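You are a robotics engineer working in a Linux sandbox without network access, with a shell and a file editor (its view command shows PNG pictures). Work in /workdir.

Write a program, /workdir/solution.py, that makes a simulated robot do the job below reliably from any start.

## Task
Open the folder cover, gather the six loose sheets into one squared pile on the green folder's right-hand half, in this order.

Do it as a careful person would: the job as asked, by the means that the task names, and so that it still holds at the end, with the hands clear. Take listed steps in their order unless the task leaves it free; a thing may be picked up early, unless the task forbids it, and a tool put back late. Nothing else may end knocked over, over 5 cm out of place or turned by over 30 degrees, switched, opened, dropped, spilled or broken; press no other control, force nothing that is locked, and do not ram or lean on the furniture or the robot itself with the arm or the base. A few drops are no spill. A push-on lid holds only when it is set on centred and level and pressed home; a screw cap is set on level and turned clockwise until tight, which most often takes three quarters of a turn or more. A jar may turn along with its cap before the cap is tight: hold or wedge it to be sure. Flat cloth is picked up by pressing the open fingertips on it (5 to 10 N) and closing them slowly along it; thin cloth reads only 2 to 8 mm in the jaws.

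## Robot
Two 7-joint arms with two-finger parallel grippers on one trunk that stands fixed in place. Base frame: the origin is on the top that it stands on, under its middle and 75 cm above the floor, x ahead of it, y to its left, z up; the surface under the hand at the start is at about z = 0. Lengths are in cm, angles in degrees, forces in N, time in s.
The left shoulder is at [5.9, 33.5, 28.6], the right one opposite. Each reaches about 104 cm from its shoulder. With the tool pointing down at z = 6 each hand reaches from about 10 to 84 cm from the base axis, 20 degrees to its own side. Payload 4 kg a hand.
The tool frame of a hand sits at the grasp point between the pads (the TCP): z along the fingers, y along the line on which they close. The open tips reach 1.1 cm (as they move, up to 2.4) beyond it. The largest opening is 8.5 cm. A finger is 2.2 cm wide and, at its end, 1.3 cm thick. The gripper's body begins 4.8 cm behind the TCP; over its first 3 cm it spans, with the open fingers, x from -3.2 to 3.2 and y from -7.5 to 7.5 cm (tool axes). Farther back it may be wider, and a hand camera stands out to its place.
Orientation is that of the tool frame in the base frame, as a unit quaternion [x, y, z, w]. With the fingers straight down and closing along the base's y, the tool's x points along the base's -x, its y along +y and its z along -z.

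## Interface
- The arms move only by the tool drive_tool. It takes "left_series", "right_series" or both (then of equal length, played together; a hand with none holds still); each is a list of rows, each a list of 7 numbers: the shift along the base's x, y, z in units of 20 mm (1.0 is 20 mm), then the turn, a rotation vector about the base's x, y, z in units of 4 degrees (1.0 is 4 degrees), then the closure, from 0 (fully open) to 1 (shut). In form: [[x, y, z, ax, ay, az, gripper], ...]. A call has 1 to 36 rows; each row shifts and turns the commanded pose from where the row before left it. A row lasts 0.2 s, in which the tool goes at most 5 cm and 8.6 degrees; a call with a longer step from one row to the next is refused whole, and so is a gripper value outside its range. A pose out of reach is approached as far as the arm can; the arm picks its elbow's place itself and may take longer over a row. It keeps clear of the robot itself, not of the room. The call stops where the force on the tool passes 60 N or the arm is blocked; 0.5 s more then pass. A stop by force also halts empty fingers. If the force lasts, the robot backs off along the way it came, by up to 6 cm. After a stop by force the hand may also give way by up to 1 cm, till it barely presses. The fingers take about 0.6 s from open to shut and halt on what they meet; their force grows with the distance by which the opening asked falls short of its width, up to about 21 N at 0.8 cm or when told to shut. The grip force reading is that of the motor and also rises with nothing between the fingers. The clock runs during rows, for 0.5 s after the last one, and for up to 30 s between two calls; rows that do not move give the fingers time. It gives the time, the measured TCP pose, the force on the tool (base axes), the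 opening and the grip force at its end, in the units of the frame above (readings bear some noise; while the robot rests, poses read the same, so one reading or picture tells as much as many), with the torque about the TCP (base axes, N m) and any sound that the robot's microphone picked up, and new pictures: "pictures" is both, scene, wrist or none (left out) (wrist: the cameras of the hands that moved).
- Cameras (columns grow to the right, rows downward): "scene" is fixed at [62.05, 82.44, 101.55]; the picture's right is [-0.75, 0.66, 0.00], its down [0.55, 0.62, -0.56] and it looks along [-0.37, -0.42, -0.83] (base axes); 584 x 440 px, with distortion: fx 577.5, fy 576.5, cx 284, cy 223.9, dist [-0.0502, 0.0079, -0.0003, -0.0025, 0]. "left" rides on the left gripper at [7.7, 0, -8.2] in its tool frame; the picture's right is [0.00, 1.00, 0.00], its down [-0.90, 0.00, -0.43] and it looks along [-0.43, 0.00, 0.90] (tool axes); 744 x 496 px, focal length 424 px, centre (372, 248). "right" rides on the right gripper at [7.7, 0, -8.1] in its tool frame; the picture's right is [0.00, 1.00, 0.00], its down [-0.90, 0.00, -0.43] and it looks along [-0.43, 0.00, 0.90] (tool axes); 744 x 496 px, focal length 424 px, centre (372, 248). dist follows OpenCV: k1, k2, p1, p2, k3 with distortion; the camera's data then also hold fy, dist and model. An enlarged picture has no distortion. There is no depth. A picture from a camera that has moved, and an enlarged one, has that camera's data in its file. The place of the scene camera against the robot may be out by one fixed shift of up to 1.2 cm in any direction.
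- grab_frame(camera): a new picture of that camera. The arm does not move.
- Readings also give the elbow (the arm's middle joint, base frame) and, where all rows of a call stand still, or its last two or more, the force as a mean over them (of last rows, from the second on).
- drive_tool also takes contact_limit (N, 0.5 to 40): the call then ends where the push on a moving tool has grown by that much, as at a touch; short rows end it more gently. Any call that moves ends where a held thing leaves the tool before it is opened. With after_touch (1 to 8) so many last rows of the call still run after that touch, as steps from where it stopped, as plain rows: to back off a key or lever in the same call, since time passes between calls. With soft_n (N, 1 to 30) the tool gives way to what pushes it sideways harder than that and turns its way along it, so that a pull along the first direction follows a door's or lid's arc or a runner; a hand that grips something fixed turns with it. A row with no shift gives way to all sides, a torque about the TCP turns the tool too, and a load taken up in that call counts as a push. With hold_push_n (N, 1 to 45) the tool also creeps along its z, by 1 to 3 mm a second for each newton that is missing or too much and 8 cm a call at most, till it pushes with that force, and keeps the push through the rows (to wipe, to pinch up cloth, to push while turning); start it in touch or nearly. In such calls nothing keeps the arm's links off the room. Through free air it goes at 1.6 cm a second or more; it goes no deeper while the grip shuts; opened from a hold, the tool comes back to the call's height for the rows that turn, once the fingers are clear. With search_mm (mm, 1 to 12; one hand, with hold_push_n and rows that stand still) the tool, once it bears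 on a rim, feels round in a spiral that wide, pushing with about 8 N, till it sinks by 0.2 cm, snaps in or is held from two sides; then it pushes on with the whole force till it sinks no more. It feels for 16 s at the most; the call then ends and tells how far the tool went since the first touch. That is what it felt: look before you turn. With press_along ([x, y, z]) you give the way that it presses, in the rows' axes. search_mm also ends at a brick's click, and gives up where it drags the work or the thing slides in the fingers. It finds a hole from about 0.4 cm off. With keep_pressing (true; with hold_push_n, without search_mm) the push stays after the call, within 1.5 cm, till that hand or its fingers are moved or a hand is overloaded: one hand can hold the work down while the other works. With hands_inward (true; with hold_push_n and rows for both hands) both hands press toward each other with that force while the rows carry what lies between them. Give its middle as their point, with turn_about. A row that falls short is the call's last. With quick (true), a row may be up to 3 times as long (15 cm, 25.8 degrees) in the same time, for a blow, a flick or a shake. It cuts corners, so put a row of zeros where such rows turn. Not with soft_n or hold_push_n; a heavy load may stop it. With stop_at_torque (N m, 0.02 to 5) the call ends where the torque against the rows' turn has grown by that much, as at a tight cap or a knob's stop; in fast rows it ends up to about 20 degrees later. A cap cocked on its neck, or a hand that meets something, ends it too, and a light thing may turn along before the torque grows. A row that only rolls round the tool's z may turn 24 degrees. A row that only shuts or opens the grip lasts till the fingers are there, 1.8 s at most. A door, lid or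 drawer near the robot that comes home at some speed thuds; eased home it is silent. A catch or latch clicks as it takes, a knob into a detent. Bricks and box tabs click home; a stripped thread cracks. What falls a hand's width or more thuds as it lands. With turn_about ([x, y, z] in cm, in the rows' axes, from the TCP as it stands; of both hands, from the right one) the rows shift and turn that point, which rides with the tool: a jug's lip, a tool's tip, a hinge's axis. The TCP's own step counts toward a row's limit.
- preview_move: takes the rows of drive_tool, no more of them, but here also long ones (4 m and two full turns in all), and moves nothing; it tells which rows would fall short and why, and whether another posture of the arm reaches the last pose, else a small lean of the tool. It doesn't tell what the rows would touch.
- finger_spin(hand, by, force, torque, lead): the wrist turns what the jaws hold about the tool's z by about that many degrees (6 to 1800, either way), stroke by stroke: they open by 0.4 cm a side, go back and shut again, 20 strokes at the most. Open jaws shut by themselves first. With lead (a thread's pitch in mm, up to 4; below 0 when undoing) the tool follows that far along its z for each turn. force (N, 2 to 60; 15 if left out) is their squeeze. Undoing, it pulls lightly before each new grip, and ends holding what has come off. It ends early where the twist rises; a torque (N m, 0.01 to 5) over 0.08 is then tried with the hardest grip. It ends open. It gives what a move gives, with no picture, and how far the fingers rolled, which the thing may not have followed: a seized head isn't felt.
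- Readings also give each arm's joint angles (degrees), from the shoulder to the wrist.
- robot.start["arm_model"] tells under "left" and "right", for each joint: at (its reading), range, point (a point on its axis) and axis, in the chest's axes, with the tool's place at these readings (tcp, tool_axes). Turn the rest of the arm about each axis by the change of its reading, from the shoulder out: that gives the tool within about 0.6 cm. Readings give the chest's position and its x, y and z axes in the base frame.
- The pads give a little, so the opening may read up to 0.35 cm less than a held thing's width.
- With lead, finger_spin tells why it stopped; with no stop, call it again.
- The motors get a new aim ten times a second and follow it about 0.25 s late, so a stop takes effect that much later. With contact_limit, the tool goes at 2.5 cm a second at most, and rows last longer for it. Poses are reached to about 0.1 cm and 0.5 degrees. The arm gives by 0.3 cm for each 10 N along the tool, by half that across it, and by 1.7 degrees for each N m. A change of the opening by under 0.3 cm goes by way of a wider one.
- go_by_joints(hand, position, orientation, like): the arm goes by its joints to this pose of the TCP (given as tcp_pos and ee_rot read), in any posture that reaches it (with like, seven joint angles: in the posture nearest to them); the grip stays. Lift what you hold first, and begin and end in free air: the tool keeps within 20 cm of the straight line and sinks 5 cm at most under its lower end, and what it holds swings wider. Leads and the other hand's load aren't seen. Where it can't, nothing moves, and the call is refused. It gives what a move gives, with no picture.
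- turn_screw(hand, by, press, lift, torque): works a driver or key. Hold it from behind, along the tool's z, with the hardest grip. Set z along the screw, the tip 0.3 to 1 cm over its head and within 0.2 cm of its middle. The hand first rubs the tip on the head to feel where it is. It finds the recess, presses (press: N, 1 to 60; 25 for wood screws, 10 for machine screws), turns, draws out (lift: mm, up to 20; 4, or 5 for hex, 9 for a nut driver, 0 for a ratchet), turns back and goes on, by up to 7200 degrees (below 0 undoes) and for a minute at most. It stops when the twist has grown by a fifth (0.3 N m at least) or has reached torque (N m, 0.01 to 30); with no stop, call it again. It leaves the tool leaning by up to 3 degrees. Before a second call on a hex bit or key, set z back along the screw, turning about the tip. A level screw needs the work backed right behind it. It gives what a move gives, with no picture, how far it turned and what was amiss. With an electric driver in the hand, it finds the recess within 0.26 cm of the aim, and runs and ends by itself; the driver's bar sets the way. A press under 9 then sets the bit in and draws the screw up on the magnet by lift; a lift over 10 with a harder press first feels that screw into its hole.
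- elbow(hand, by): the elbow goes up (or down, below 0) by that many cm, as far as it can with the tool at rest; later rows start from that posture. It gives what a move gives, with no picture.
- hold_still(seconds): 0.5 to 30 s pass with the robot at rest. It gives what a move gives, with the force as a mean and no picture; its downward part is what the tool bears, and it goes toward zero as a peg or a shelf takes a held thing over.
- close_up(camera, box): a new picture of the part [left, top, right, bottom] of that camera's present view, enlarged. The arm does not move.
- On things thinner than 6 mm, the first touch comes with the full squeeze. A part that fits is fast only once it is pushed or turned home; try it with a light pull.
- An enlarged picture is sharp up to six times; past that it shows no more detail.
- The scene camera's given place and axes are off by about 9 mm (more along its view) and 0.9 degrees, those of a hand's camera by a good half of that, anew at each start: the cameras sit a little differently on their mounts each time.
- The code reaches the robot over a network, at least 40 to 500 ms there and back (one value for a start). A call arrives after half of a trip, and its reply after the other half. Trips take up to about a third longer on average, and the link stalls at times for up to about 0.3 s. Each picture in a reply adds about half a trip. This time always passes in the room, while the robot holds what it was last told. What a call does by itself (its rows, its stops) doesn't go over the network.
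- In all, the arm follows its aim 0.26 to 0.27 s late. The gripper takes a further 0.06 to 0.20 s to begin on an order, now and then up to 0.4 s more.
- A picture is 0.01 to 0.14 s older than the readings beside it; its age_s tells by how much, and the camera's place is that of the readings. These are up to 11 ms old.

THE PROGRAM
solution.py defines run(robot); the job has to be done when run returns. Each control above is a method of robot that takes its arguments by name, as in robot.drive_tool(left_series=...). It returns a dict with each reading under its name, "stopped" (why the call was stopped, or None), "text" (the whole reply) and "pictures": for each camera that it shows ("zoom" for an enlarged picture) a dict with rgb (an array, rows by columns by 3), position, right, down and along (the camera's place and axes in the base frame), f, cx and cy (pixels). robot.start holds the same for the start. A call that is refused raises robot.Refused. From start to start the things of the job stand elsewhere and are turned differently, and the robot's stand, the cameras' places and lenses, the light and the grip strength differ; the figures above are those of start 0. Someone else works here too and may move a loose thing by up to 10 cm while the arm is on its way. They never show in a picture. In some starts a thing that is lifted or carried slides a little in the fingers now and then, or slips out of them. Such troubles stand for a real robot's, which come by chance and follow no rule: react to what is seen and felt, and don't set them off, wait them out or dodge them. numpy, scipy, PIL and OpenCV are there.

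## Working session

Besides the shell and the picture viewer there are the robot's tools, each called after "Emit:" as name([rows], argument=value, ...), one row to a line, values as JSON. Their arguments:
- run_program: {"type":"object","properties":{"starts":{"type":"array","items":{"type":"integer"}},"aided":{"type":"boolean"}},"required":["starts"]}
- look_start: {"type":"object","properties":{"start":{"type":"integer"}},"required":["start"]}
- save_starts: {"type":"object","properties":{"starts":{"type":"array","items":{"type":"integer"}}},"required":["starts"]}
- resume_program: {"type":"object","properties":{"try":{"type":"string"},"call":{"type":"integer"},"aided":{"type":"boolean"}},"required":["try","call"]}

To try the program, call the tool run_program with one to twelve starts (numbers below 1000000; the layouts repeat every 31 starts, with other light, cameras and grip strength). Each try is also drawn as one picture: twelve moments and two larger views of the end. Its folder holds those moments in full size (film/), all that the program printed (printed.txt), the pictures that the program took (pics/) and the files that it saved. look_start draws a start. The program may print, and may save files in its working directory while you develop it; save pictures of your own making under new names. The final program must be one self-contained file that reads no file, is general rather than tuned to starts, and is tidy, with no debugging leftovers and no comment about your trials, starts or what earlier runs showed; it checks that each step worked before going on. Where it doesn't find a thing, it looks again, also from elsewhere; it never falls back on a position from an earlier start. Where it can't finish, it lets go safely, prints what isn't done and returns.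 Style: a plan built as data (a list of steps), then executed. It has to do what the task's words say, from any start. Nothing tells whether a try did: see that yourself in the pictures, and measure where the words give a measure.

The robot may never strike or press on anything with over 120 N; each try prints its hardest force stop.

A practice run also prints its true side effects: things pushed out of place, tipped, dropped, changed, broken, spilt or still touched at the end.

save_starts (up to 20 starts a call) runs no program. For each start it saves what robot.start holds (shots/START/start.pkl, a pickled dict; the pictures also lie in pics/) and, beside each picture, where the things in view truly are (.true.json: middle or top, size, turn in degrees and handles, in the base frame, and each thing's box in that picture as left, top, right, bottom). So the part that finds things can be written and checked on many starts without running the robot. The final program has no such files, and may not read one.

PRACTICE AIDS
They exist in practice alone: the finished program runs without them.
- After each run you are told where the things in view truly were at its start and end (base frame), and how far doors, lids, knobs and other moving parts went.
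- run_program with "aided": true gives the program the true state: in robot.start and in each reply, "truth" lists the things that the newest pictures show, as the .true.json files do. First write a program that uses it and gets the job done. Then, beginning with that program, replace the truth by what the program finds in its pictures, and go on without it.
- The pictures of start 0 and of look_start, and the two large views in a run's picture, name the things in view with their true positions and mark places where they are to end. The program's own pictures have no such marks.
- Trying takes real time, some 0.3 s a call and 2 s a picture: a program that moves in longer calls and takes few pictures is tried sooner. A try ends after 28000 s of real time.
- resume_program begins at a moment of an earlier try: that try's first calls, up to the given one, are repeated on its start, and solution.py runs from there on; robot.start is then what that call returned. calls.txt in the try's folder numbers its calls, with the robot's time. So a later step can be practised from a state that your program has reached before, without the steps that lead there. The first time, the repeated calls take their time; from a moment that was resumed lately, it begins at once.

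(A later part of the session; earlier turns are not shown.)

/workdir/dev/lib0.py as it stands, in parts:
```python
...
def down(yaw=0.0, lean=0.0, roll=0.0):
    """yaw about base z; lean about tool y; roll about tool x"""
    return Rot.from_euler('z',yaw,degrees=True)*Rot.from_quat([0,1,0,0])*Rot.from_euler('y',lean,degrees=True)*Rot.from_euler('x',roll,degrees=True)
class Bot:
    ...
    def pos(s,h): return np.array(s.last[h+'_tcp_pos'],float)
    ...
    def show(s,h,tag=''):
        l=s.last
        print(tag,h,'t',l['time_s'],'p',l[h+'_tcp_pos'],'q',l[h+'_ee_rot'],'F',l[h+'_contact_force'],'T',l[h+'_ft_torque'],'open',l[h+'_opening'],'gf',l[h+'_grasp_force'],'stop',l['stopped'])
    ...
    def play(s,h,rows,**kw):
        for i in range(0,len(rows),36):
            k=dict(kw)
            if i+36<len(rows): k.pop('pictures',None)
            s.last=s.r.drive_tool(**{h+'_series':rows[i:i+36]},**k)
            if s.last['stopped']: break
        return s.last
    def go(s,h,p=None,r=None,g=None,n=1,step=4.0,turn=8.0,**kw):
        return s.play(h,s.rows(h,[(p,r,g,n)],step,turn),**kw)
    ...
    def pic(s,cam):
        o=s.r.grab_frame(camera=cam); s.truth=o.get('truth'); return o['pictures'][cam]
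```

Emit:
run_program(starts=[0], aided=true)

```text
start 0: the program ran to its end; ended at 21 s after 18 calls; force stops 0; side effects: monitor r panel is still touched; picture: runs/004_start0/film.png
truly, at the start (base frame, cm): folder cover middle [22.9, 60.3, 0.4], turned to -0.3 degrees (shut 0.0, open 180.0); sheet of paper middle [42.8, 31.5, 0.0]; sheet of paper middle [46.6, 16.7, 0.0]; sheet of paper middle [47.9, -4.7, 0.0]; sheet of paper middle [48.2, 5.4, 0.1]; sheet of paper middle [38.0, 23.5, 0.1]; sheet of paper middle [37.9, 2.8, 0.1]; green folder middle [22.3, 60.6, 0.3], turned 154.0 degrees; right monitor screen middle [42.0, -24.8, 25.2], turned to 1.6 degrees (shut 0.0, open 12.0); right monitor dimmer key middle [24.7, -21.9, 11.8], slid to -0.0 (shut 0.0, open 0.2); right monitor brighter key middle [22.5, -21.8, 11.7], slid to -0.0 (shut 0.0, open 0.2); right monitor power key middle [19.9, -21.7, 11.6], slid to -0.0 (shut 0.0, open 0.2); left monitor screen middle [63.6, 65.4, 25.3], turned to 0.0 degrees (shut 0.0, open 12.0)
truly, at the end (base frame, cm): folder cover middle [22.9, 60.3, 0.4], turned to -0.3 degrees (shut 0.0, open 180.0); sheet of paper middle [42.8, 31.5, 0.0]; sheet of paper middle [46.6, 16.7, 0.0]; sheet of paper middle [47.9, -4.7, 0.0]; sheet of paper middle [48.2, 5.4, 0.1]; sheet of paper middle [38.0, 23.5, 0.1]; sheet of paper middle [37.9, 2.8, 0.1]; green folder middle [22.3, 60.6, 0.3], turned 154.0 degrees; keypad dot key middle [70.1, 9.4, 4.1], slid to -0.0 (shut 0.0, open 0.3); keypad zero key middle [70.1, 12.2, 4.1], slid to -0.0 (shut 0.0, open 0.3); keypad enter key middle [71.0, 7.5, 3.9], slid to -0.0 (shut 0.0, open 0.3); right key middle [70.1, 15.5, 4.1], slid to -0.0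 (shut 0.0, open 0.3); down key middle [70.1, 17.4, 4.1], slid to -0.0 (shut 0.0, open 0.3); keypad three key middle [71.9, 9.4, 3.6], slid to -0.0 (shut 0.0, open 0.3); keypad two key middle [71.9, 11.2, 3.6], slid to -0.0 (shut 0.0, open 0.3); keypad one key middle [71.9, 13.1, 3.6], slid to -0.0 (shut 0.0, open 0.3)
truly, parts that move: folder cover turns from 0 (shut) to 180 (open) degrees: -0.3 at the start, -0.3 to -0.3 on the way, -0.3 at the end; right monitor screen turns from 0 (shut) to 12 (open) degrees: 1.6 at the start, 1.6 to 1.6 on the way, 1.6 at the end; right monitor dimmer key slides from 0 (shut) to 2 (open) mm: -0 at the start, -0 to -0 on the way, -0 at the end; right monitor brighter key slides from 0 (shut) to 2 (open) mm: -0 at the start, -0 to -0 on the way, -0 at the end; right monitor power key slides from 0 (shut) to 2 (open) mm: -0 at the start, -0 to -0 on the way, -0 at the end; left monitor screen turns from 0 (shut) to 12 (open) degrees: 0 at the start, 0 to 0 on the way, 0 at the end; left monitor power key slides from 0 (shut) to 2 (open) mm: -0 at the start, -0 to -0 on the way, -0 at the end; left mouse right button slides from 0 (shut) to 1 (open) mm: -0 at the start, -0 to -0 on the way, -0 at the end
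, 'centre': [42.8, 31.5, 0.0], 'corners': [[59.2, 23.6, 0.0], [55.7, 44.3, 0.0], [26.4, 39.4, 0.0], [29.9, 18.7, 0.0]], 'top_z': 0.1}, {'name': 'sheet of paper', 'centre': [46.6, 16.7, 0.0], 'corners': [[63.3, 9.5, 0.0], [58.9, 30.0, 0.0], [29.9, 23.9, 0.1], [34.3, 3.3, 0.0]], 'top_z': 0.1}, {'name': 'sheet of paper', 'centre': [47.9, -4.7, 0.0], 'corners': [[63.9, 3.9, 0.
 left t 3.1 p [17.96, 59.77, 29.88] q [0.0, 1.0, 0.001, 0.001] F [0.5, 0.4, 0.3] T [-0.02, 0.04, -0.01] open 8.53 gf 0.1 stop None
time_s: 3.1
left_tcp_pos: [17.96, 59.77, 29.88]
left_ee_rot: [0.0, 1.0, 0.001, 0.001]
left_contact_force: [0.5, 0.4, 0.3]
left_ft_torque: [-0.02, 0.04, -0.01]
left_opening: 8.53
left_grasp_force: 0.1
left_joint angles: [-33.8, -1.8, 31.6, 109.8, 1.0, 71.7, -114.9]
left_elbow: [4.88, 32.96, 70.88]
right_tcp_pos: [37.34, 4.67, 38.53]
right_ee_rot: [0.0, 1.0, 0.001, -0.001]
right_contact_force: [0.6, -0.4, 1.0]
right_ft_torque: [-0.02, 0.0, 0.02]
right_opening: 8.52
right_grasp_force: 0.0
right_joint angles: [51.7, 24.7, 2.9, 60.4, -1.2, 94.9, 130.8]
right_elbow: [17.42, -19.78, 66.89]
left joints allow a turn about the tool's z of: [290.0, -60.0]
chest position: [-0.06, 0.03, 28.55]
chest axes: [[1.0, 0.0, 0.0], [0.0, 1.0, 0.0], [0.0, 0.0, 1.0]]
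dict_keys(['stopped', 'text', 'taken', 'truth', 'pictures']) taken
 left t 5.2 p [18.13, 66.13, 11.96] q [0.226, 0.974, -0.002, -0.002] F [-0.9, 0.0, -0.8] T [0.03, -0.03, 0.02] open 8.53 gf 0.0 stop None
 left t 6.9 p [10.16, 68.06, 6.2] q [0.226, 0.974, 0.0, -0.002] F [-0.1, -0.3, 0.3] T [0.01, 0.05, -0.01] open 8.53 gf 0.0 stop None
 left t 9.9 p [29.54, 55.06, 7.99] q [0.224, 0.975, 0.0, 0.001] F [0.3, -0.6, 0.5] T [-0.01, -0.02, 0.0] open 8.53 gf 0.1 stop None
 left t 13.3 p [30.33, 54.92, 14.95] q [-0.531, 0.847, 0.0, 0.0] F [0.1, -0.1, 0.2] T [0.04, -0.02, 0.02] open 8.53 gf 0.0 stop None
 left t 16.4 p [29.87, 54.98, 14.8] q [0.891, -0.453, 0.0, 0.001] F [0.1, -0.7, 0.3] T [0.03, -0.01, -0.05] open 8.53 gf 0.0 stop None
 right t 18.4 p [34.89, 8.09, 19.89] q [0.0, 1.0, 0.0, 0.0] F [-0.2, -0.1, 1.0] T [0.03, -0.01, 0.02] open 8.52 gf 0.1 stop None
{'position': array([27.34,  8.37, 27.98]), 'right': array([9.e-04, 1.e+00, 3.e-03]), 'down': array([ 0.9025, -0.0021,  0.4308]), 'along': array([ 0.4308,  0.0022, -0.9025]), 'f': 1314.7, 'cx': 378.2, 'cy': 458.8, 'age_s': 0.027} (496, 744, 3)
 right t 20.5 p [45.0, 8.11, 8.08] q [0.0, 1.0, 0.001, -0.001] F [1.1, -0.1, 0.0] T [0.04, 0.0, 0.02] open 8.52 gf 0.1 stop None
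```

```bash
cd /workdir && ls -R runs/004_start0 | head -60; head -c 3500 runs/004_start0/printed.txt; cat runs/004_start0/calls.txt
```

```text
runs/004_start0:
calls.txt
film
film.png
pics
printed.txt
solution.py

runs/004_start0/film:
00_0s.png
01_0s.png
02_5s.png
03_5s.png
04_5s.png
05_13s.png
06_13s.png
07_19s.png
08_19s.png
09_19s.png
10_21s.png
11_21s.png

runs/004_start0/pics:
000_left.json
000_left.png
000_right.json
000_right.png
000_scene.json
000_scene.png
002_left.json
002_left.png
005_left.json
005_left.png
007_left.json
007_left.png
009_left.json
009_left.png
012_left.json
012_left.png
014_left.json
014_left.png
016_right.json
016_right.png
018_zoom.json
018_zoom.png
020_right.json
020_right.png
021_zoom.json
021_zoom.png
dict_keys(['stopped', 'text', 'time_s', 'left_tcp_pos', 'left_ee_rot', 'left_contact_force', 'left_ft_torque', 'left_opening', 'left_grasp_force', 'left_joint angles', 'left_elbow', 'right_tcp_pos', 'right_ee_rot', 'right_contact_force', 'right_ft_torque', 'right_opening', 'right_grasp_force', 'right_joint angles', 'right_elbow', 'chest position', 'chest axes', 'truth', 'pictures', 'arm_model'])
{'left': {'at': [-15.68, -2.53, 5.09, 78.66, 0.23, 103.85, -159.17], 'range': [[-175.0, 175.0], [-126.0, 126.0], [-175.0, 175.0], [2.0, 145.0], [-175.0, 175.0], [-117.0, 117.0], [-175.0, 175.0]], 'point': [[6.0, 33.0, -12.83], [5.85, 33.52, 0.0], [4.79, 33.88, 21.02], [4.12, 33.03, 42.04], [23.26, 39.63, 47.04], [32.88, 43.27, 49.57], [32.89, 43.25, 32.83]], 'axis': [[0.0, 0.0, -1.0], [-0.2702, 0.9628, 0.0], [-0.0425, -0.0119, 0.999], [-0.3545, 0.9351, -0.0039], [0.9075, 0.345, 0.2395], [-0.3554, 0.9347, -0.0001], [0.0001, 0.0, -1.0]], 'slides': [False, False, False, False, False, False, False], 'tcp': [32.89, 43.25, 18.62], 'tool_axes': [[-1.0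, 0.0002, -0.0001], [0.0002, 1.0, 0.0], [0.0001, 0.0, -1.0]]}, 'right': {'at': [51.72, 24.74, 2.9, 60.34, -1.22, 94.87, 130.78], 'range': [[-175.0, 175.0], [-126.0, 126.0], [-175.0, 175.0], [2.0, 145.0], [-175.0, 175.0], [-117.0, 117.0], [-175.0, 175.0]], 'point': [[6.0, -33.0, -12.83], [6.42, -33.33, 0.0], [12.38, -26.82, 19.11], [17.35, -19.49, 38.2], [30.44, -3.35, 39.99], [37.32, 4.65, 40.9], [37.32, 4.68, 24.16]], 'axis': [[0.0, 0.0, 1.0], [-0.785, 0.6195, 0.0], [-0.2593, -0.3285, -0.9082], [-0.7556, 0.6547, -0.0211], [-0.651, -0.7542, -0.0863], [-0.757, 0.6534, 0.0001], [-0.0008, -0.0011, 1.0]], 'slides': [False, False, False, False, False, False, False], 'tcp': [37.33, 4.7, 9.95], 'tool_axes': [[-1.0, 0.0004, -0.0008], [0.0004, 1.0, 0.0011], [0.0008, 0.0011, -1.0]]}}
<class 'list'> [{'name': 'folder cover', 'centre': [22.9, 60.3, 0.4], 'handles': [[11.7, 65.8, 0.4]], 'moves': 'turns', 'axis': [0.44, 0.9, 0.0], 'pivot': [33.3, 55.2, 0.3], 'now': -0.3, 'shut_open': [0.0, 180.0]}, {'name': 'sheet of paper', 'centre': [42.8, 31.5, 0.0], 'corners': [[59.2, 23.6, 0.0], [55.7, 44.3, 0.0], [26.4, 39.4, 0.0], [29.9, 18.7, 0.0]], 'top_z': 0.1}, {'name': 'sheet of paper', 'centre': [46.6, 16.7, 0.0], 'corners': [[63.3, 9.5, 0.0], [58.9, 30.0, 0.0], [29.9, 23.9, 0.1], [34.3, 3.3, 0.0]], 'top_z': 0.1}, {'name': 'sheet of paper', 'centre': [47.9, -4.7, 0.0], 'corners': [[63.9, 3.9, 0.
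 left t 3.1 p [17.96, 59.77, 29.88] q [0.0, 1.0, 0.001, 0.001] F [0.5, 0.4, 0.3] T [-0.02, 0.04, -0.01] open 8.53 gf 0.1 stop None
time_s: 3.1
left_tcp_pos: [17.96, 59.77, 29.88]
left_ee_rot: [0.0, 1.0, 0.001, 0.001]
left_contact_force: [0.5, 0.4, 0.3]
left_ft_torque: [-0.02, 0.04, -0.01]
left_opening: 8.53
left_grasp_force: 0.1
left_joint angles: [-33.8, -1.8, 31.6, 109.8, 1.0, 71.7, -114.9]
left_elbow: [4.88, 32.96, 70.88]
right_tcp_pos: [37.34, 4.67, 38.53]
right_ee_rot: [0.0, 1.0, 0.001, -0.001]
right_contact_force: [0.6, -0.4, 1.0]
right_ft_torque: [-0.02, 0.0, 0.02]
right_opening: 8.52
right_grasp_force: 0.0
right_joint angles: [51.7, 24.7, 2.9, 60.4, -1.2, 94.9, 130.8]
right_elbow: [17.42, -19.78, 66.89]
left joints allow a turn about the tool's z of: [290.0, -60.0]
chest position: [-0.06, 0.03, 28.55]
chest axes: [[1.0, 0.0, 0.0], [0.0, 1.0, 0.0], [0.0, 0.0, 1.0]]
dict_keys(['stopped', 'text', 'taken', 'truth', 'pictures']) taken
 left t 5.2 p [18.13, 66.13, 11.96] q [0.226, 0.974, -0.002, -0.002] F [-0.9, 0.0, -0.8] T [0.031 3.1 s drive_tool
2 3.3 s grab_frame
3 5.2 s drive_tool
4 5.3 s grab_frame
5 6.9 s drive_tool
6 7.2 s grab_frame
7 9.9 s drive_tool
8 10.1 s grab_frame
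9 13.3 s drive_tool
10 13.5 s grab_frame
11 16.4 s drive_tool
12 16.6 s grab_frame
13 18.4 s drive_tool
14 18.6 s grab_frame
15 18.9 s close_up
16 20.5 s drive_tool
17 20.7 s grab_frame
18 21.0 s close_up
```

View /workdir/runs/004_start0/film.png

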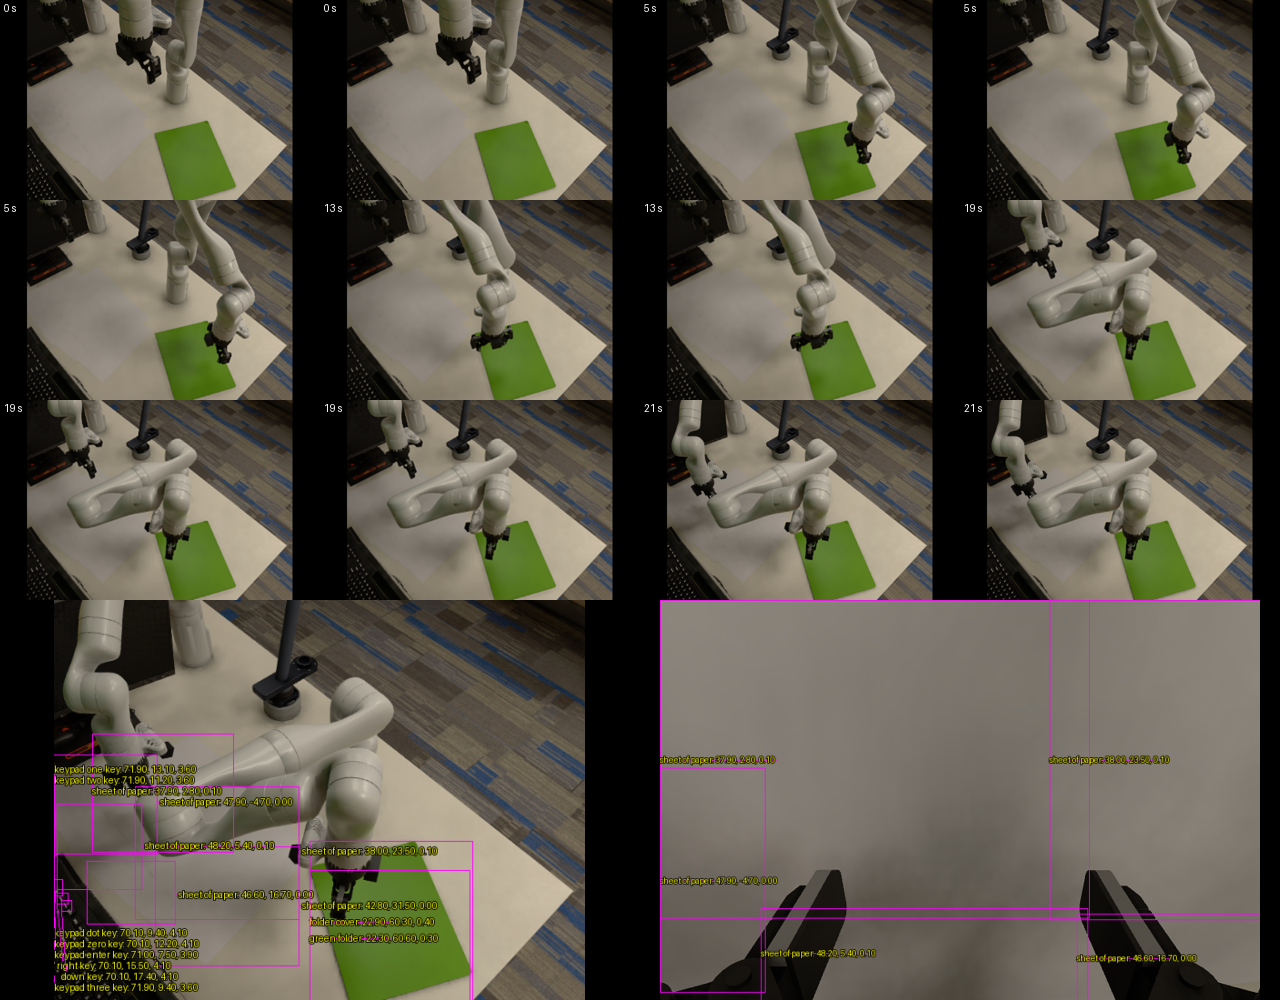

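```bash
cd /workdir && cat > dev/mont.py <<'E'
import sys
from PIL import Image, ImageDraw
def mont(files,out,cols=2,w=744,gain=1.0):
    ims=[Image.open(f).convert('RGB') for f in files]
    h=int(w*ims[0].height/ims[0].width)
    rows=(len(ims)+cols-1)//cols
    M=Image.new('RGB',(w*cols,h*rows))
    for i,im in enumerate(ims):
        s=min(w/im.width,h/im.height)
        im=im.resize((int(im.width*s),int(im.height*s)),Image.LANCZOS).point(lambda v:min(255,int(v*gain)))
        ImageDraw.Draw(im).text((3,3),files[i].split('/')[-1],fill=(255,255,0))
        M.paste(im,((i%cols)*w,(i//cols)*h))
    M.save(out)
if __name__=='__main__':
    mont(sys.argv[4:],'/workdir/dev/v.png',int(sys.argv[1]),int(sys.argv[2]),float(sys.argv[3]))
E
cd runs/004_start0/pics; python3 ../../../dev/mont.py 2 744 1.4 005_left.png 007_left.png 009_left.png 014_left.png 016_right.png 021_zoom.png
```

```text
(no output)
```

View /workdir/dev/v.png

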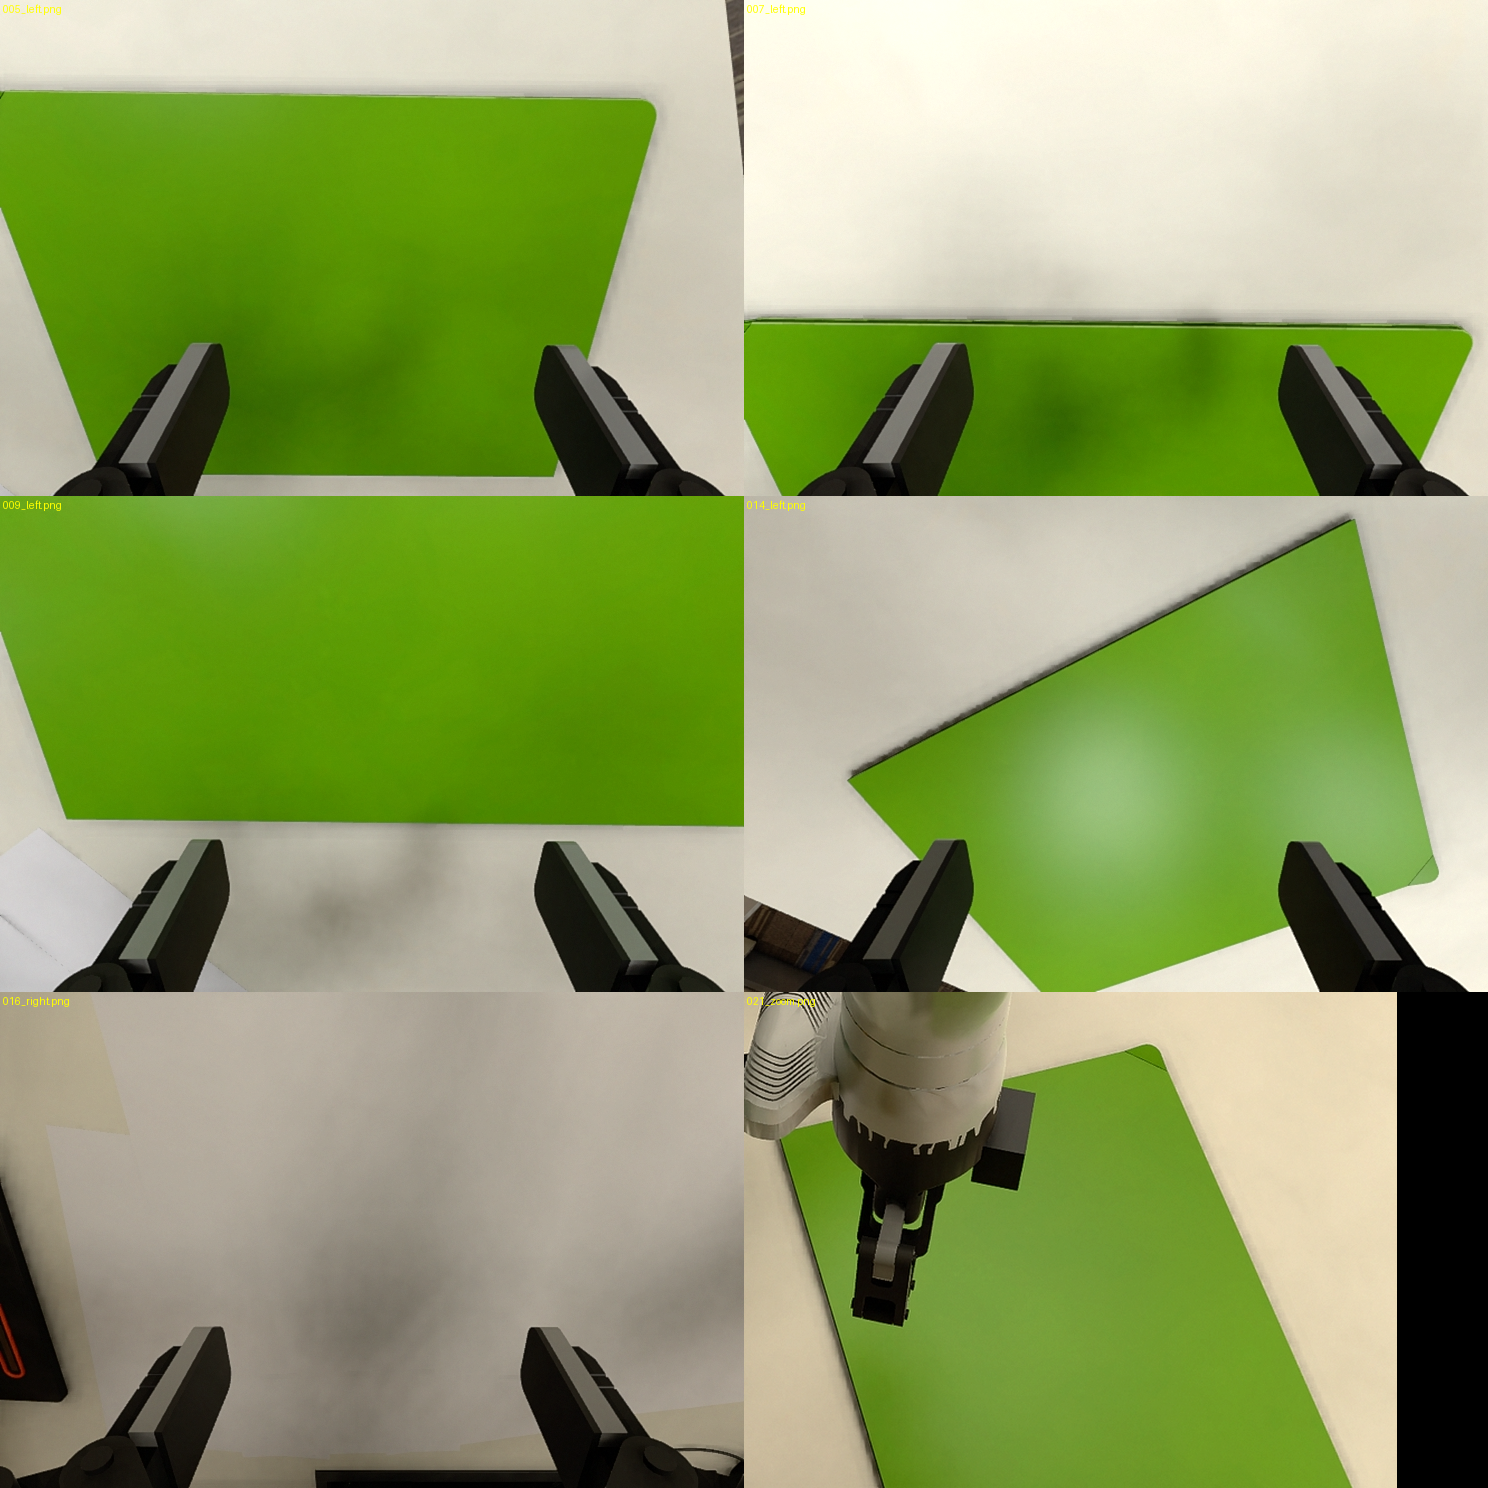

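```bash
cd /workdir && cat >> dev/lib0.py <<'E'
def proj(p,P):
    d=np.asarray(P,float)-p['position']; z=d@p['along']
    return np.stack([p['cx']+p['f']*(d@p['right'])/z, p['cy']+p['f']*(d@p['down'])/z],-1)
def zoom_at(robot,cam,p,P,k=6):
    u,v=proj(p,P); w,h=744/k/2,496/k/2
    u=np.clip(u,w,744-w); v=np.clip(v,h,496-h)
    return robot.close_up(camera=cam,box=[int(u-w),int(v-h),int(u+w),int(v+h)])['pictures']['zoom']
E
cat > solution.py <<'E'
exec(open('/workdir/dev/lib0.py').read())
def run(robot):
    b=Bot(robot)
    C=[5.5,52.5,0.4]
    b.go('left',[20,65,25],down(-26))
    b.go('left',[8,58,6],down(-26)); b.show('left'); p=b.pic('left'); zoom_at(robot,'left',p,C,4)
    b.go('left',[10,62,8],down(-116,-35)); b.show('left'); 
    b.go('left',[8,58,3.5],down(-116,-35)); b.show('left'); p=b.pic('left'); zoom_at(robot,'left',p,C,4)
    b.go('left',[10,62,10],down(-116,0));
    b.go('left',[8,70,10],down(-26,-40));
    b.go('left',[7,66,3.5],down(-26,-40)); b.show('left'); p=b.pic('left'); zoom_at(robot,'left',p,[11.7,65.8,0.3],6)
    b.go('left',[7,55,3.5],down(-26,-40)); b.show('left'); p=b.pic('left'); zoom_at(robot,'left',p,C,4)
E
```

```text
(no output)
```

Emit:
run_program(starts=[0])

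```text
start 0: the program ran to its end; ended at 19 s after 16 calls; force stops 0; side effects: none; picture: runs/005_start0/film.png
truly, at the start (base frame, cm): folder cover middle [22.9, 60.3, 0.4], turned to -0.3 degrees (shut 0.0, open 180.0); sheet of paper middle [42.8, 31.5, 0.0]; sheet of paper middle [46.6, 16.7, 0.0]; sheet of paper middle [47.9, -4.7, 0.0]; sheet of paper middle [48.2, 5.4, 0.1]; sheet of paper middle [38.0, 23.5, 0.1]; sheet of paper middle [37.9, 2.8, 0.1]; green folder middle [22.3, 60.6, 0.3], turned 154.0 degrees; right monitor screen middle [42.0, -24.8, 25.2], turned to 1.6 degrees (shut 0.0, open 12.0); right monitor dimmer key middle [24.7, -21.9, 11.8], slid to -0.0 (shut 0.0, open 0.2); right monitor brighter key middle [22.5, -21.8, 11.7], slid to -0.0 (shut 0.0, open 0.2); right monitor power key middle [19.9, -21.7, 11.6], slid to -0.0 (shut 0.0, open 0.2); left monitor screen middle [63.6, 65.4, 25.3], turned to 0.0 degrees (shut 0.0, open 12.0)
truly, at the end (base frame, cm): folder cover middle [22.9, 60.3, 0.4], turned to -0.3 degrees (shut 0.0, open 180.0); sheet of paper middle [42.8, 31.5, 0.0]; sheet of paper middle [46.6, 16.7, 0.0]; sheet of paper middle [47.9, -4.7, 0.0]; sheet of paper middle [48.2, 5.4, 0.1]; sheet of paper middle [38.0, 23.5, 0.1]; sheet of paper middle [37.9, 2.8, 0.1]; green folder middle [22.3, 60.6, 0.3], turned 154.0 degrees; right monitor screen middle [42.0, -24.8, 25.2], turned to 1.6 degrees (shut 0.0, open 12.0); right monitor dimmer key middle [24.7, -21.9, 11.8], slid to -0.0 (shut 0.0, open 0.2); right monitor brighter key middle [22.5, -21.8, 11.7], slid to -0.0 (shut 0.0, open 0.2); right monitor power key middle [19.9, -21.7, 11.6], slid to -0.0 (shut 0.0, open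 0.2)
truly, parts that move: folder cover turns from 0 (shut) to 180 (open) degrees: -0.3 at the start, -0.3 to -0.3 on the way, -0.3 at the end; right monitor screen turns from 0 (shut) to 12 (open) degrees: 1.6 at the start, 1.6 to 1.6 on the way, 1.6 at the end; right monitor dimmer key slides from 0 (shut) to 2 (open) mm: -0 at the start, -0 to -0 on the way, -0 at the end; right monitor brighter key slides from 0 (shut) to 2 (open) mm: -0 at the start, -0 to -0 on the way, -0 at the end; right monitor power key slides from 0 (shut) to 2 (open) mm: -0 at the start, -0 to -0 on the way, -0 at the end; left monitor screen turns from 0 (shut) to 12 (open) degrees: 0 at the start, 0 to 0 on the way, 0 at the end
 left t 4.6 p [8.01, 58.07, 5.78] q [0.225, 0.974, -0.003, 0.0] F [0.3, 0.2, -0.1] T [0.05, -0.03, 0.03] open 8.53 gf 0.1 stop None
 left t 8.4 p [10.17, 62.34, 8.17] q [0.809, 0.504, -0.257, 0.161] F [-0.5, 0.4, -0.7] T [0.02, 0.02, 0.0] open 8.53 gf 0.0 stop None
 left t 9.5 p [7.81, 57.96, 3.74] q [0.809, 0.506, -0.254, 0.161] F [-0.1, 0.2, -0.7] T [0.01, 0.01, 0.02] open 8.53 gf 0.2 stop None
 left t 16.4 p [6.86, 66.06, 3.68] q [0.211, 0.916, -0.075, 0.333] F [-1.6, 0.1, -0.5] T [-0.02, 0.01, -0.01] open 8.53 gf 0.0 stop None
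 left t 18.5 p [6.95, 54.84, 3.33] q [0.212, 0.916, -0.077, 0.333] F [0.3, -0.7, -0.3] T [-0.02, 0.03, -0.01] open 8.53 gf 0.0 stop None
```

```bash
cd /workdir/runs/005_start0/pics; ls *.png; python3 ../../../dev/mont.py 2 700 1.4 $(ls *zoom.png)
```

```text
000_left.png
000_right.png
000_scene.png
003_left.png
004_zoom.png
008_left.png
009_zoom.png
014_left.png
015_zoom.png
018_left.png
019_zoom.png
```

View /workdir/dev/v.png

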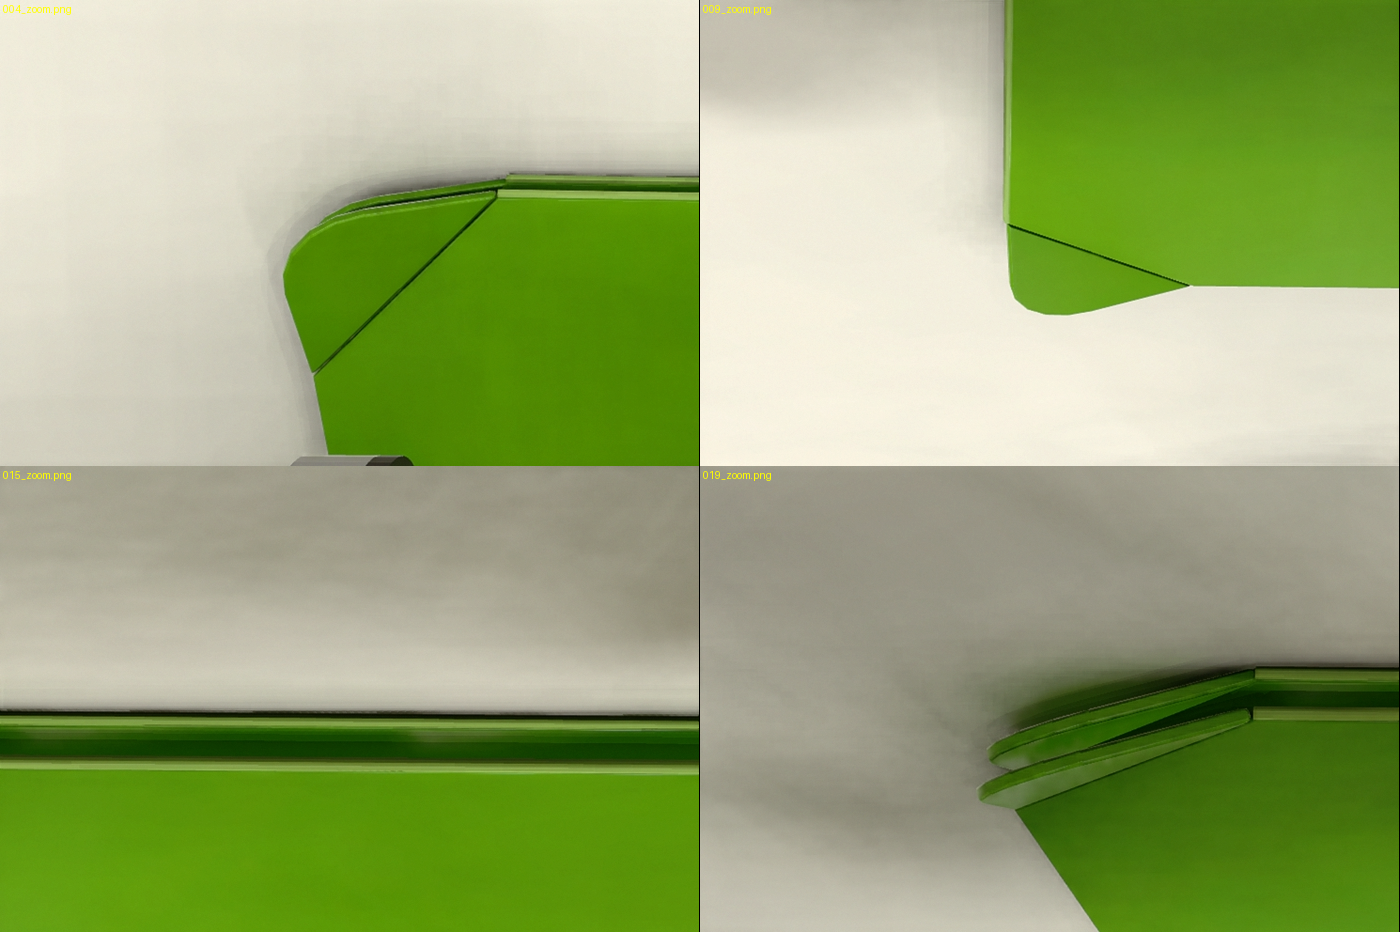

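```bash
cd /workdir && cat >> dev/lib0.py <<'E'
def sheets(tr,tag=''):
    for t in tr or []:
        if t['name']=='sheet of paper': print('   ',tag,t['centre'],t['corners'],t['top_z'])
def folder(tr,tag=''):
    for t in tr or []:
        if t['name']=='folder cover': print('   ',tag,'cover',t['now'],t['pivot'],t['axis'],t['handles'])
        if t['name']=='green folder': print('   ',tag,'base',t['centre'],t['yaw'],t['tilt'],t['size'])
E
cat > solution.py <<'E'
exec(open('/workdir/dev/lib0.py').read())
def run(robot):
    b=Bot(robot); h='left'
    b.go('right',[30,-5,50],None)
    b.go(h,[36,24,12],down(0))
    b.go(h,[36,24,2.2],down(0)); b.show(h)
    b.go(h,[36,24,0.5],None,n=6,contact_limit=3); b.show(h,'touch')
    for g in (0,.25,.5,.75,1.0):
        g0=b.grip[h]
        b.play(h,[[0,0,0,0,0,0,g0+(g-g0)*(i+1)/5] for i in range(5)],hold_push_n=6); b.grip[h]=g; b.show(h,'pinch %.2f'%g); b.pic('left'); sheets(b.truth)
    print(b.last['text'])
    b.go(h,b.pos(h)+[0,0,3],None,n=5); b.show(h); b.pic('left');
    b.go(h,b.pos(h)+[0,0,12],None,n=10); b.show(h); b.pic('left'); b.pic('scene'); sheets(b.truth)
E
```

```text
(no output)
```

Emit:
run_program(starts=[0], aided=true)

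```text
start 0: the program ran to its end; ended at 29 s after 19 calls; force stops 0; side effects: sheet is still touched; picture: runs/006_start0/film.png
truly, at the start (base frame, cm): folder cover middle [22.9, 60.3, 0.4], turned to -0.3 degrees (shut 0.0, open 180.0); sheet of paper middle [42.8, 31.5, 0.0]; sheet of paper middle [46.6, 16.7, 0.0]; sheet of paper middle [47.9, -4.7, 0.0]; sheet of paper middle [48.2, 5.4, 0.1]; sheet of paper middle [38.0, 23.5, 0.1]; sheet of paper middle [37.9, 2.8, 0.1]; green folder middle [22.3, 60.6, 0.3], turned 154.0 degrees; right monitor screen middle [42.0, -24.8, 25.2], turned to 1.6 degrees (shut 0.0, open 12.0); right monitor dimmer key middle [24.7, -21.9, 11.8], slid to -0.0 (shut 0.0, open 0.2); right monitor brighter key middle [22.5, -21.8, 11.7], slid to -0.0 (shut 0.0, open 0.2); right monitor power key middle [19.9, -21.7, 11.6], slid to -0.0 (shut 0.0, open 0.2); left monitor screen middle [63.6, 65.4, 25.3], turned to 0.0 degrees (shut 0.0, open 12.0)
truly, at the end (base frame, cm): folder cover middle [22.9, 60.3, 0.4], turned to -0.3 degrees (shut 0.0, open 180.0); sheet of paper middle [40.8, 29.6, 14.2]; sheet of paper middle [46.7, 21.3, 11.4]; sheet of paper middle [46.8, -1.4, 0.0]; sheet of paper middle [48.1, 8.9, 0.2]; sheet of paper middle [37.9, 24.0, 14.6]; sheet of paper middle [37.5, 6.6, 0.2]; green folder middle [22.3, 60.6, 0.3], turned 154.0 degrees; left monitor power key middle [62.6, 42.7, 12.5], slid to -0.0 (shut 0.0, open 0.2); right monitor screen middle [42.0, -24.8, 25.2], turned to 1.6 degrees (shut 0.0, open 12.0); left monitor brighter key middle [62.4, 45.3, 12.5], slid to -0.0 (shut 0.0, open 0.2); menu key middle [70.1, 24.2, 4.1], slid to -0.0 (shut 0.0, open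 0.3); right ctrl key middle [70.1, 21.9, 4.1], slid to -0.0 (shut 0.0, open 0.3); sym key middle [70.1, 26.6, 4.1], slid to -0.0 (shut 0.0, open 0.3); right alt key middle [70.1, 29.0, 4.1], slid to -0.0 (shut 0.0, open 0.3); left key middle [70.1, 19.3, 4.1], slid to -0.0 (shut 0.0, open 0.3)
truly, parts that move: folder cover turns from 0 (shut) to 180 (open) degrees: -0.3 at the start, -0.3 to -0.3 on the way, -0.3 at the end; right monitor screen turns from 0 (shut) to 12 (open) degrees: 1.6 at the start, 1.6 to 1.6 on the way, 1.6 at the end; right monitor dimmer key slides from 0 (shut) to 2 (open) mm: -0 at the start, -0 to -0 on the way, -0 at the end; right monitor brighter key slides from 0 (shut) to 2 (open) mm: -0 at the start, -0 to -0 on the way, -0 at the end; right monitor power key slides from 0 (shut) to 2 (open) mm: -0 at the start, -0 to -0 on the way, -0 at the end; left monitor screen turns from 0 (shut) to 12 (open) degrees: 0 at the start, 0 to 0 on the way, 0 at the end; left monitor power key slides from 0 (shut) to 2 (open) mm: -0 at the start, -0 to -0 on the way, -0 at the end; left monitor brighter key slides from 0 (shut) to 2 (open) mm: -0 at the start, -0 to -0 on the way, -0 at the end
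36.02, 24.01, 2.84] q [0.005, 1.0, -0.001, 0.001] F [-0.1, 1.0, 6.3] T [0.04, -0.03, -0.06] open 0.71 gf 18.4 stop None
     [41.5, 30.2, 1.5] [[58.6, 25.1, 2.8], [50.7, 44.5, 3.6], [25.3, 34.5, 1.6], [30.3, 22.4, 0.0]] 4.2
     [46.2, 18.4, 1.2] [[62.2, 9.9, 0.5], [58.3, 30.3, 2.5], [31.0, 24.4, 0.6], [32.7, 7.4, 0.0]] 4.2
     [47.0, -2.9, 0.0] [[63.4, 5.0, 0.0], [34.1, 9.8, 0.2], [30.7, -10.9, 0.1], [60.0, -15.7, 0.0]] 0.3
     [47.7, 7.4, 0.2] [[62.8, -2.7, 0.1], [62.1, 18.2, 1.6], [32.6, 17.4, 0.7], [33.1, -3.5, 0.1]] 1.6
     [38.0, 23.5, 1.5] [[52.0, 14.5, 0.1], [50.8, 33.6, 1.5], [23.4, 30.6, 0.0], [26.6, 13.9, 0.2]] 4.4
     [37.3, 4.6, 0.2] [[52.6, -5.2, 0.1], [51.7, 15.7, 0.1], [22.0, 14.5, 0.0], [22.9, -6.4, 0.0]] 0.6
time_s: 23.3
left_tcp_pos: [36.02, 24.01, 2.84]
left_ee_rot: [0.005, 1.0, -0.001, 0.001]
left_contact_force: [-0.1, 1.0, 6.3]
left_mean force: [-0.01, 0.03, 7.51]
left_ft_torque: [0.04, -0.03, -0.06]
left_opening: 0.71
left_grasp_force: 18.4
left_joint angles: [-124.3, -49.3, -116.3, 130.3, -67.7, 47.5, -123.6]
left_elbow: [22.8, 5.28, 55.87]
right_tcp_pos: [30.06, -5.16, 49.94]
right_ee_rot: [0.0, 1.0, 0.001, 0.0]
right_contact_force: [0.5, -0.7, -0.2]
right_mean force: [0.03, -0.24, -0.03]
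right_ft_torque: [-0.02, -0.01, -0.02]
right_opening: 8.52
right_grasp_force: 0.0
right_joint angles: [50.1, 9.9, 1.4, 59.7, -0.3, 110.3, 131.1]
right_elbow: [11.05, -27.78, 69.88]
left joints allow a turn about the tool's z of: [350.0, -60.0]
chest position: [-0.06, 0.03, 28.55]
chest axes: [[1.0, 0.0, 0.0001], [0.0, 1.0, 0.0001], [-0.0001, -0.0001, 1.0]]
 left t 25.3 p [35.93, 24.09, 5.57] q [0.003, 1.0, -0.002, 0.001] F [-0.4, 0.2, 0.0] T [0.0, 0.0, -0.02] open 0.29 gf 21.0 stop None
 left t 28.4 p [35.88, 24.16, 17.68] q [0.003, 1.0, -0.001, 0.0] F [-0.4, 0.2, 0.2] T [-0.02, 0.01, -0.01] open 0.25 gf 21.2 stop None
     [40.8, 29.7, 14.2] [[58.0, 25.9, 16.5], [48.8, 44.7, 15.7], [24.0, 30.3, 8.6], [30.4, 22.5, 13.4]] 18.8
     [46.7, 21.4, 11.4] [[63.0, 15.0, 6.9], [58.1, 30.5, 16.2], [30.3, 23.2, 18.1], [35.3, 16.7, 0.0]] 18.9
     [46.8, -1.3, 0.0] [[63.6, 5.5, 0.0], [34.7, 12.3, 0.1], [29.9, -8.2, 0.1], [58.8, -14.9, 0.0]] 0.1
     [48.1, 8.9, 0.3] [[63.3, 18.8, 1.0], [33.7, 19.5, 2.5], [32.9, -1.0, 0.1], [62.5, -2.1, 0.1]] 2.5
     [37.9, 24.0, 14.6] [[52.7, 17.9, 10.1], [50.1, 34.0, 15.2], [23.4, 29.6, 12.0], [24.6, 18.2, 8.7]] 19.0
     [37.5, 6.7, 0.2] [[52.2, -4.0, 0.1], [52.5, 16.9, 0.9], [22.8, 17.4, 0.7], [22.5, -3.6, 0.0]] 1.2
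```

```bash
cd /workdir/runs/006_start0/; grep " left t" printed.txt; cd pics; ls *.png; python3 ../../../dev/mont.py 3 560 1.4 $(ls *.png | tail -n +5 | head -9)
```

```text
 left t 9.9 p [35.93, 24.24, 2.49] q [0.0, 1.0, 0.0, 0.0] F [-0.5, 0.8, 0.9] T [-0.01, 0.03, -0.01] open 8.53 gf 0.1 stop None
touch left t 11.8 p [35.93, 24.13, 1.17] q [-0.001, 1.0, 0.0, 0.0] F [-0.3, -0.1, 0.1] T [-0.03, 0.01, 0.01] open 8.53 gf 0.0 stop stopped in row 6 (left hand): the force on the tool changed by as much as was asked; the commanded pose now lies on the row's line, as far along as the tool got
pinch 0.00 left t 13.5 p [35.91, 24.1, 1.16] q [-0.001, 1.0, 0.0, 0.0] F [-0.4, 0.2, 6.4] T [0.04, 0.01, -0.03] open 8.57 gf 0.1 stop None
pinch 0.25 left t 16.4 p [36.04, 24.03, 1.89] q [0.002, 1.0, -0.002, 0.0] F [0.4, -0.4, 9.2] T [0.05, -0.06, -0.01] open 6.51 gf 2.3 stop None
pinch 0.50 left t 18.7 p [36.07, 24.2, 2.37] q [0.001, 1.0, -0.003, 0.003] F [0.4, -0.4, 9.5] T [0.01, -0.04, 0.03] open 4.39 gf 3.0 stop None
pinch 0.75 left t 20.9 p [36.02, 24.07, 2.57] q [0.0, 1.0, -0.005, 0.001] F [-0.4, 1.5, 8.7] T [0.0, -0.02, 0.01] open 2.24 gf 4.1 stop None
pinch 1.00 left t 23.3 p [36.02, 24.01, 2.84] q [0.005, 1.0, -0.001, 0.001] F [-0.1, 1.0, 6.3] T [0.04, -0.03, -0.06] open 0.71 gf 18.4 stop None
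 left t 25.3 p [35.93, 24.09, 5.57] q [0.003, 1.0, -0.002, 0.001] F [-0.4, 0.2, 0.0] T [0.0, 0.0, -0.02] open 0.29 gf 21.0 stop None
 left t 28.4 p [35.88, 24.16, 17.68] q [0.003, 1.0, -0.001, 0.0] F [-0.4, 0.2, 0.2] T [-0.02, 0.01, -0.01] open 0.25 gf 21.2 stop None
000_left.png
000_right.png
000_scene.png
007_left.png
010_left.png
012_left.png
014_left.png
017_left.png
019_left.png
021_left.png
023_scene.png
```

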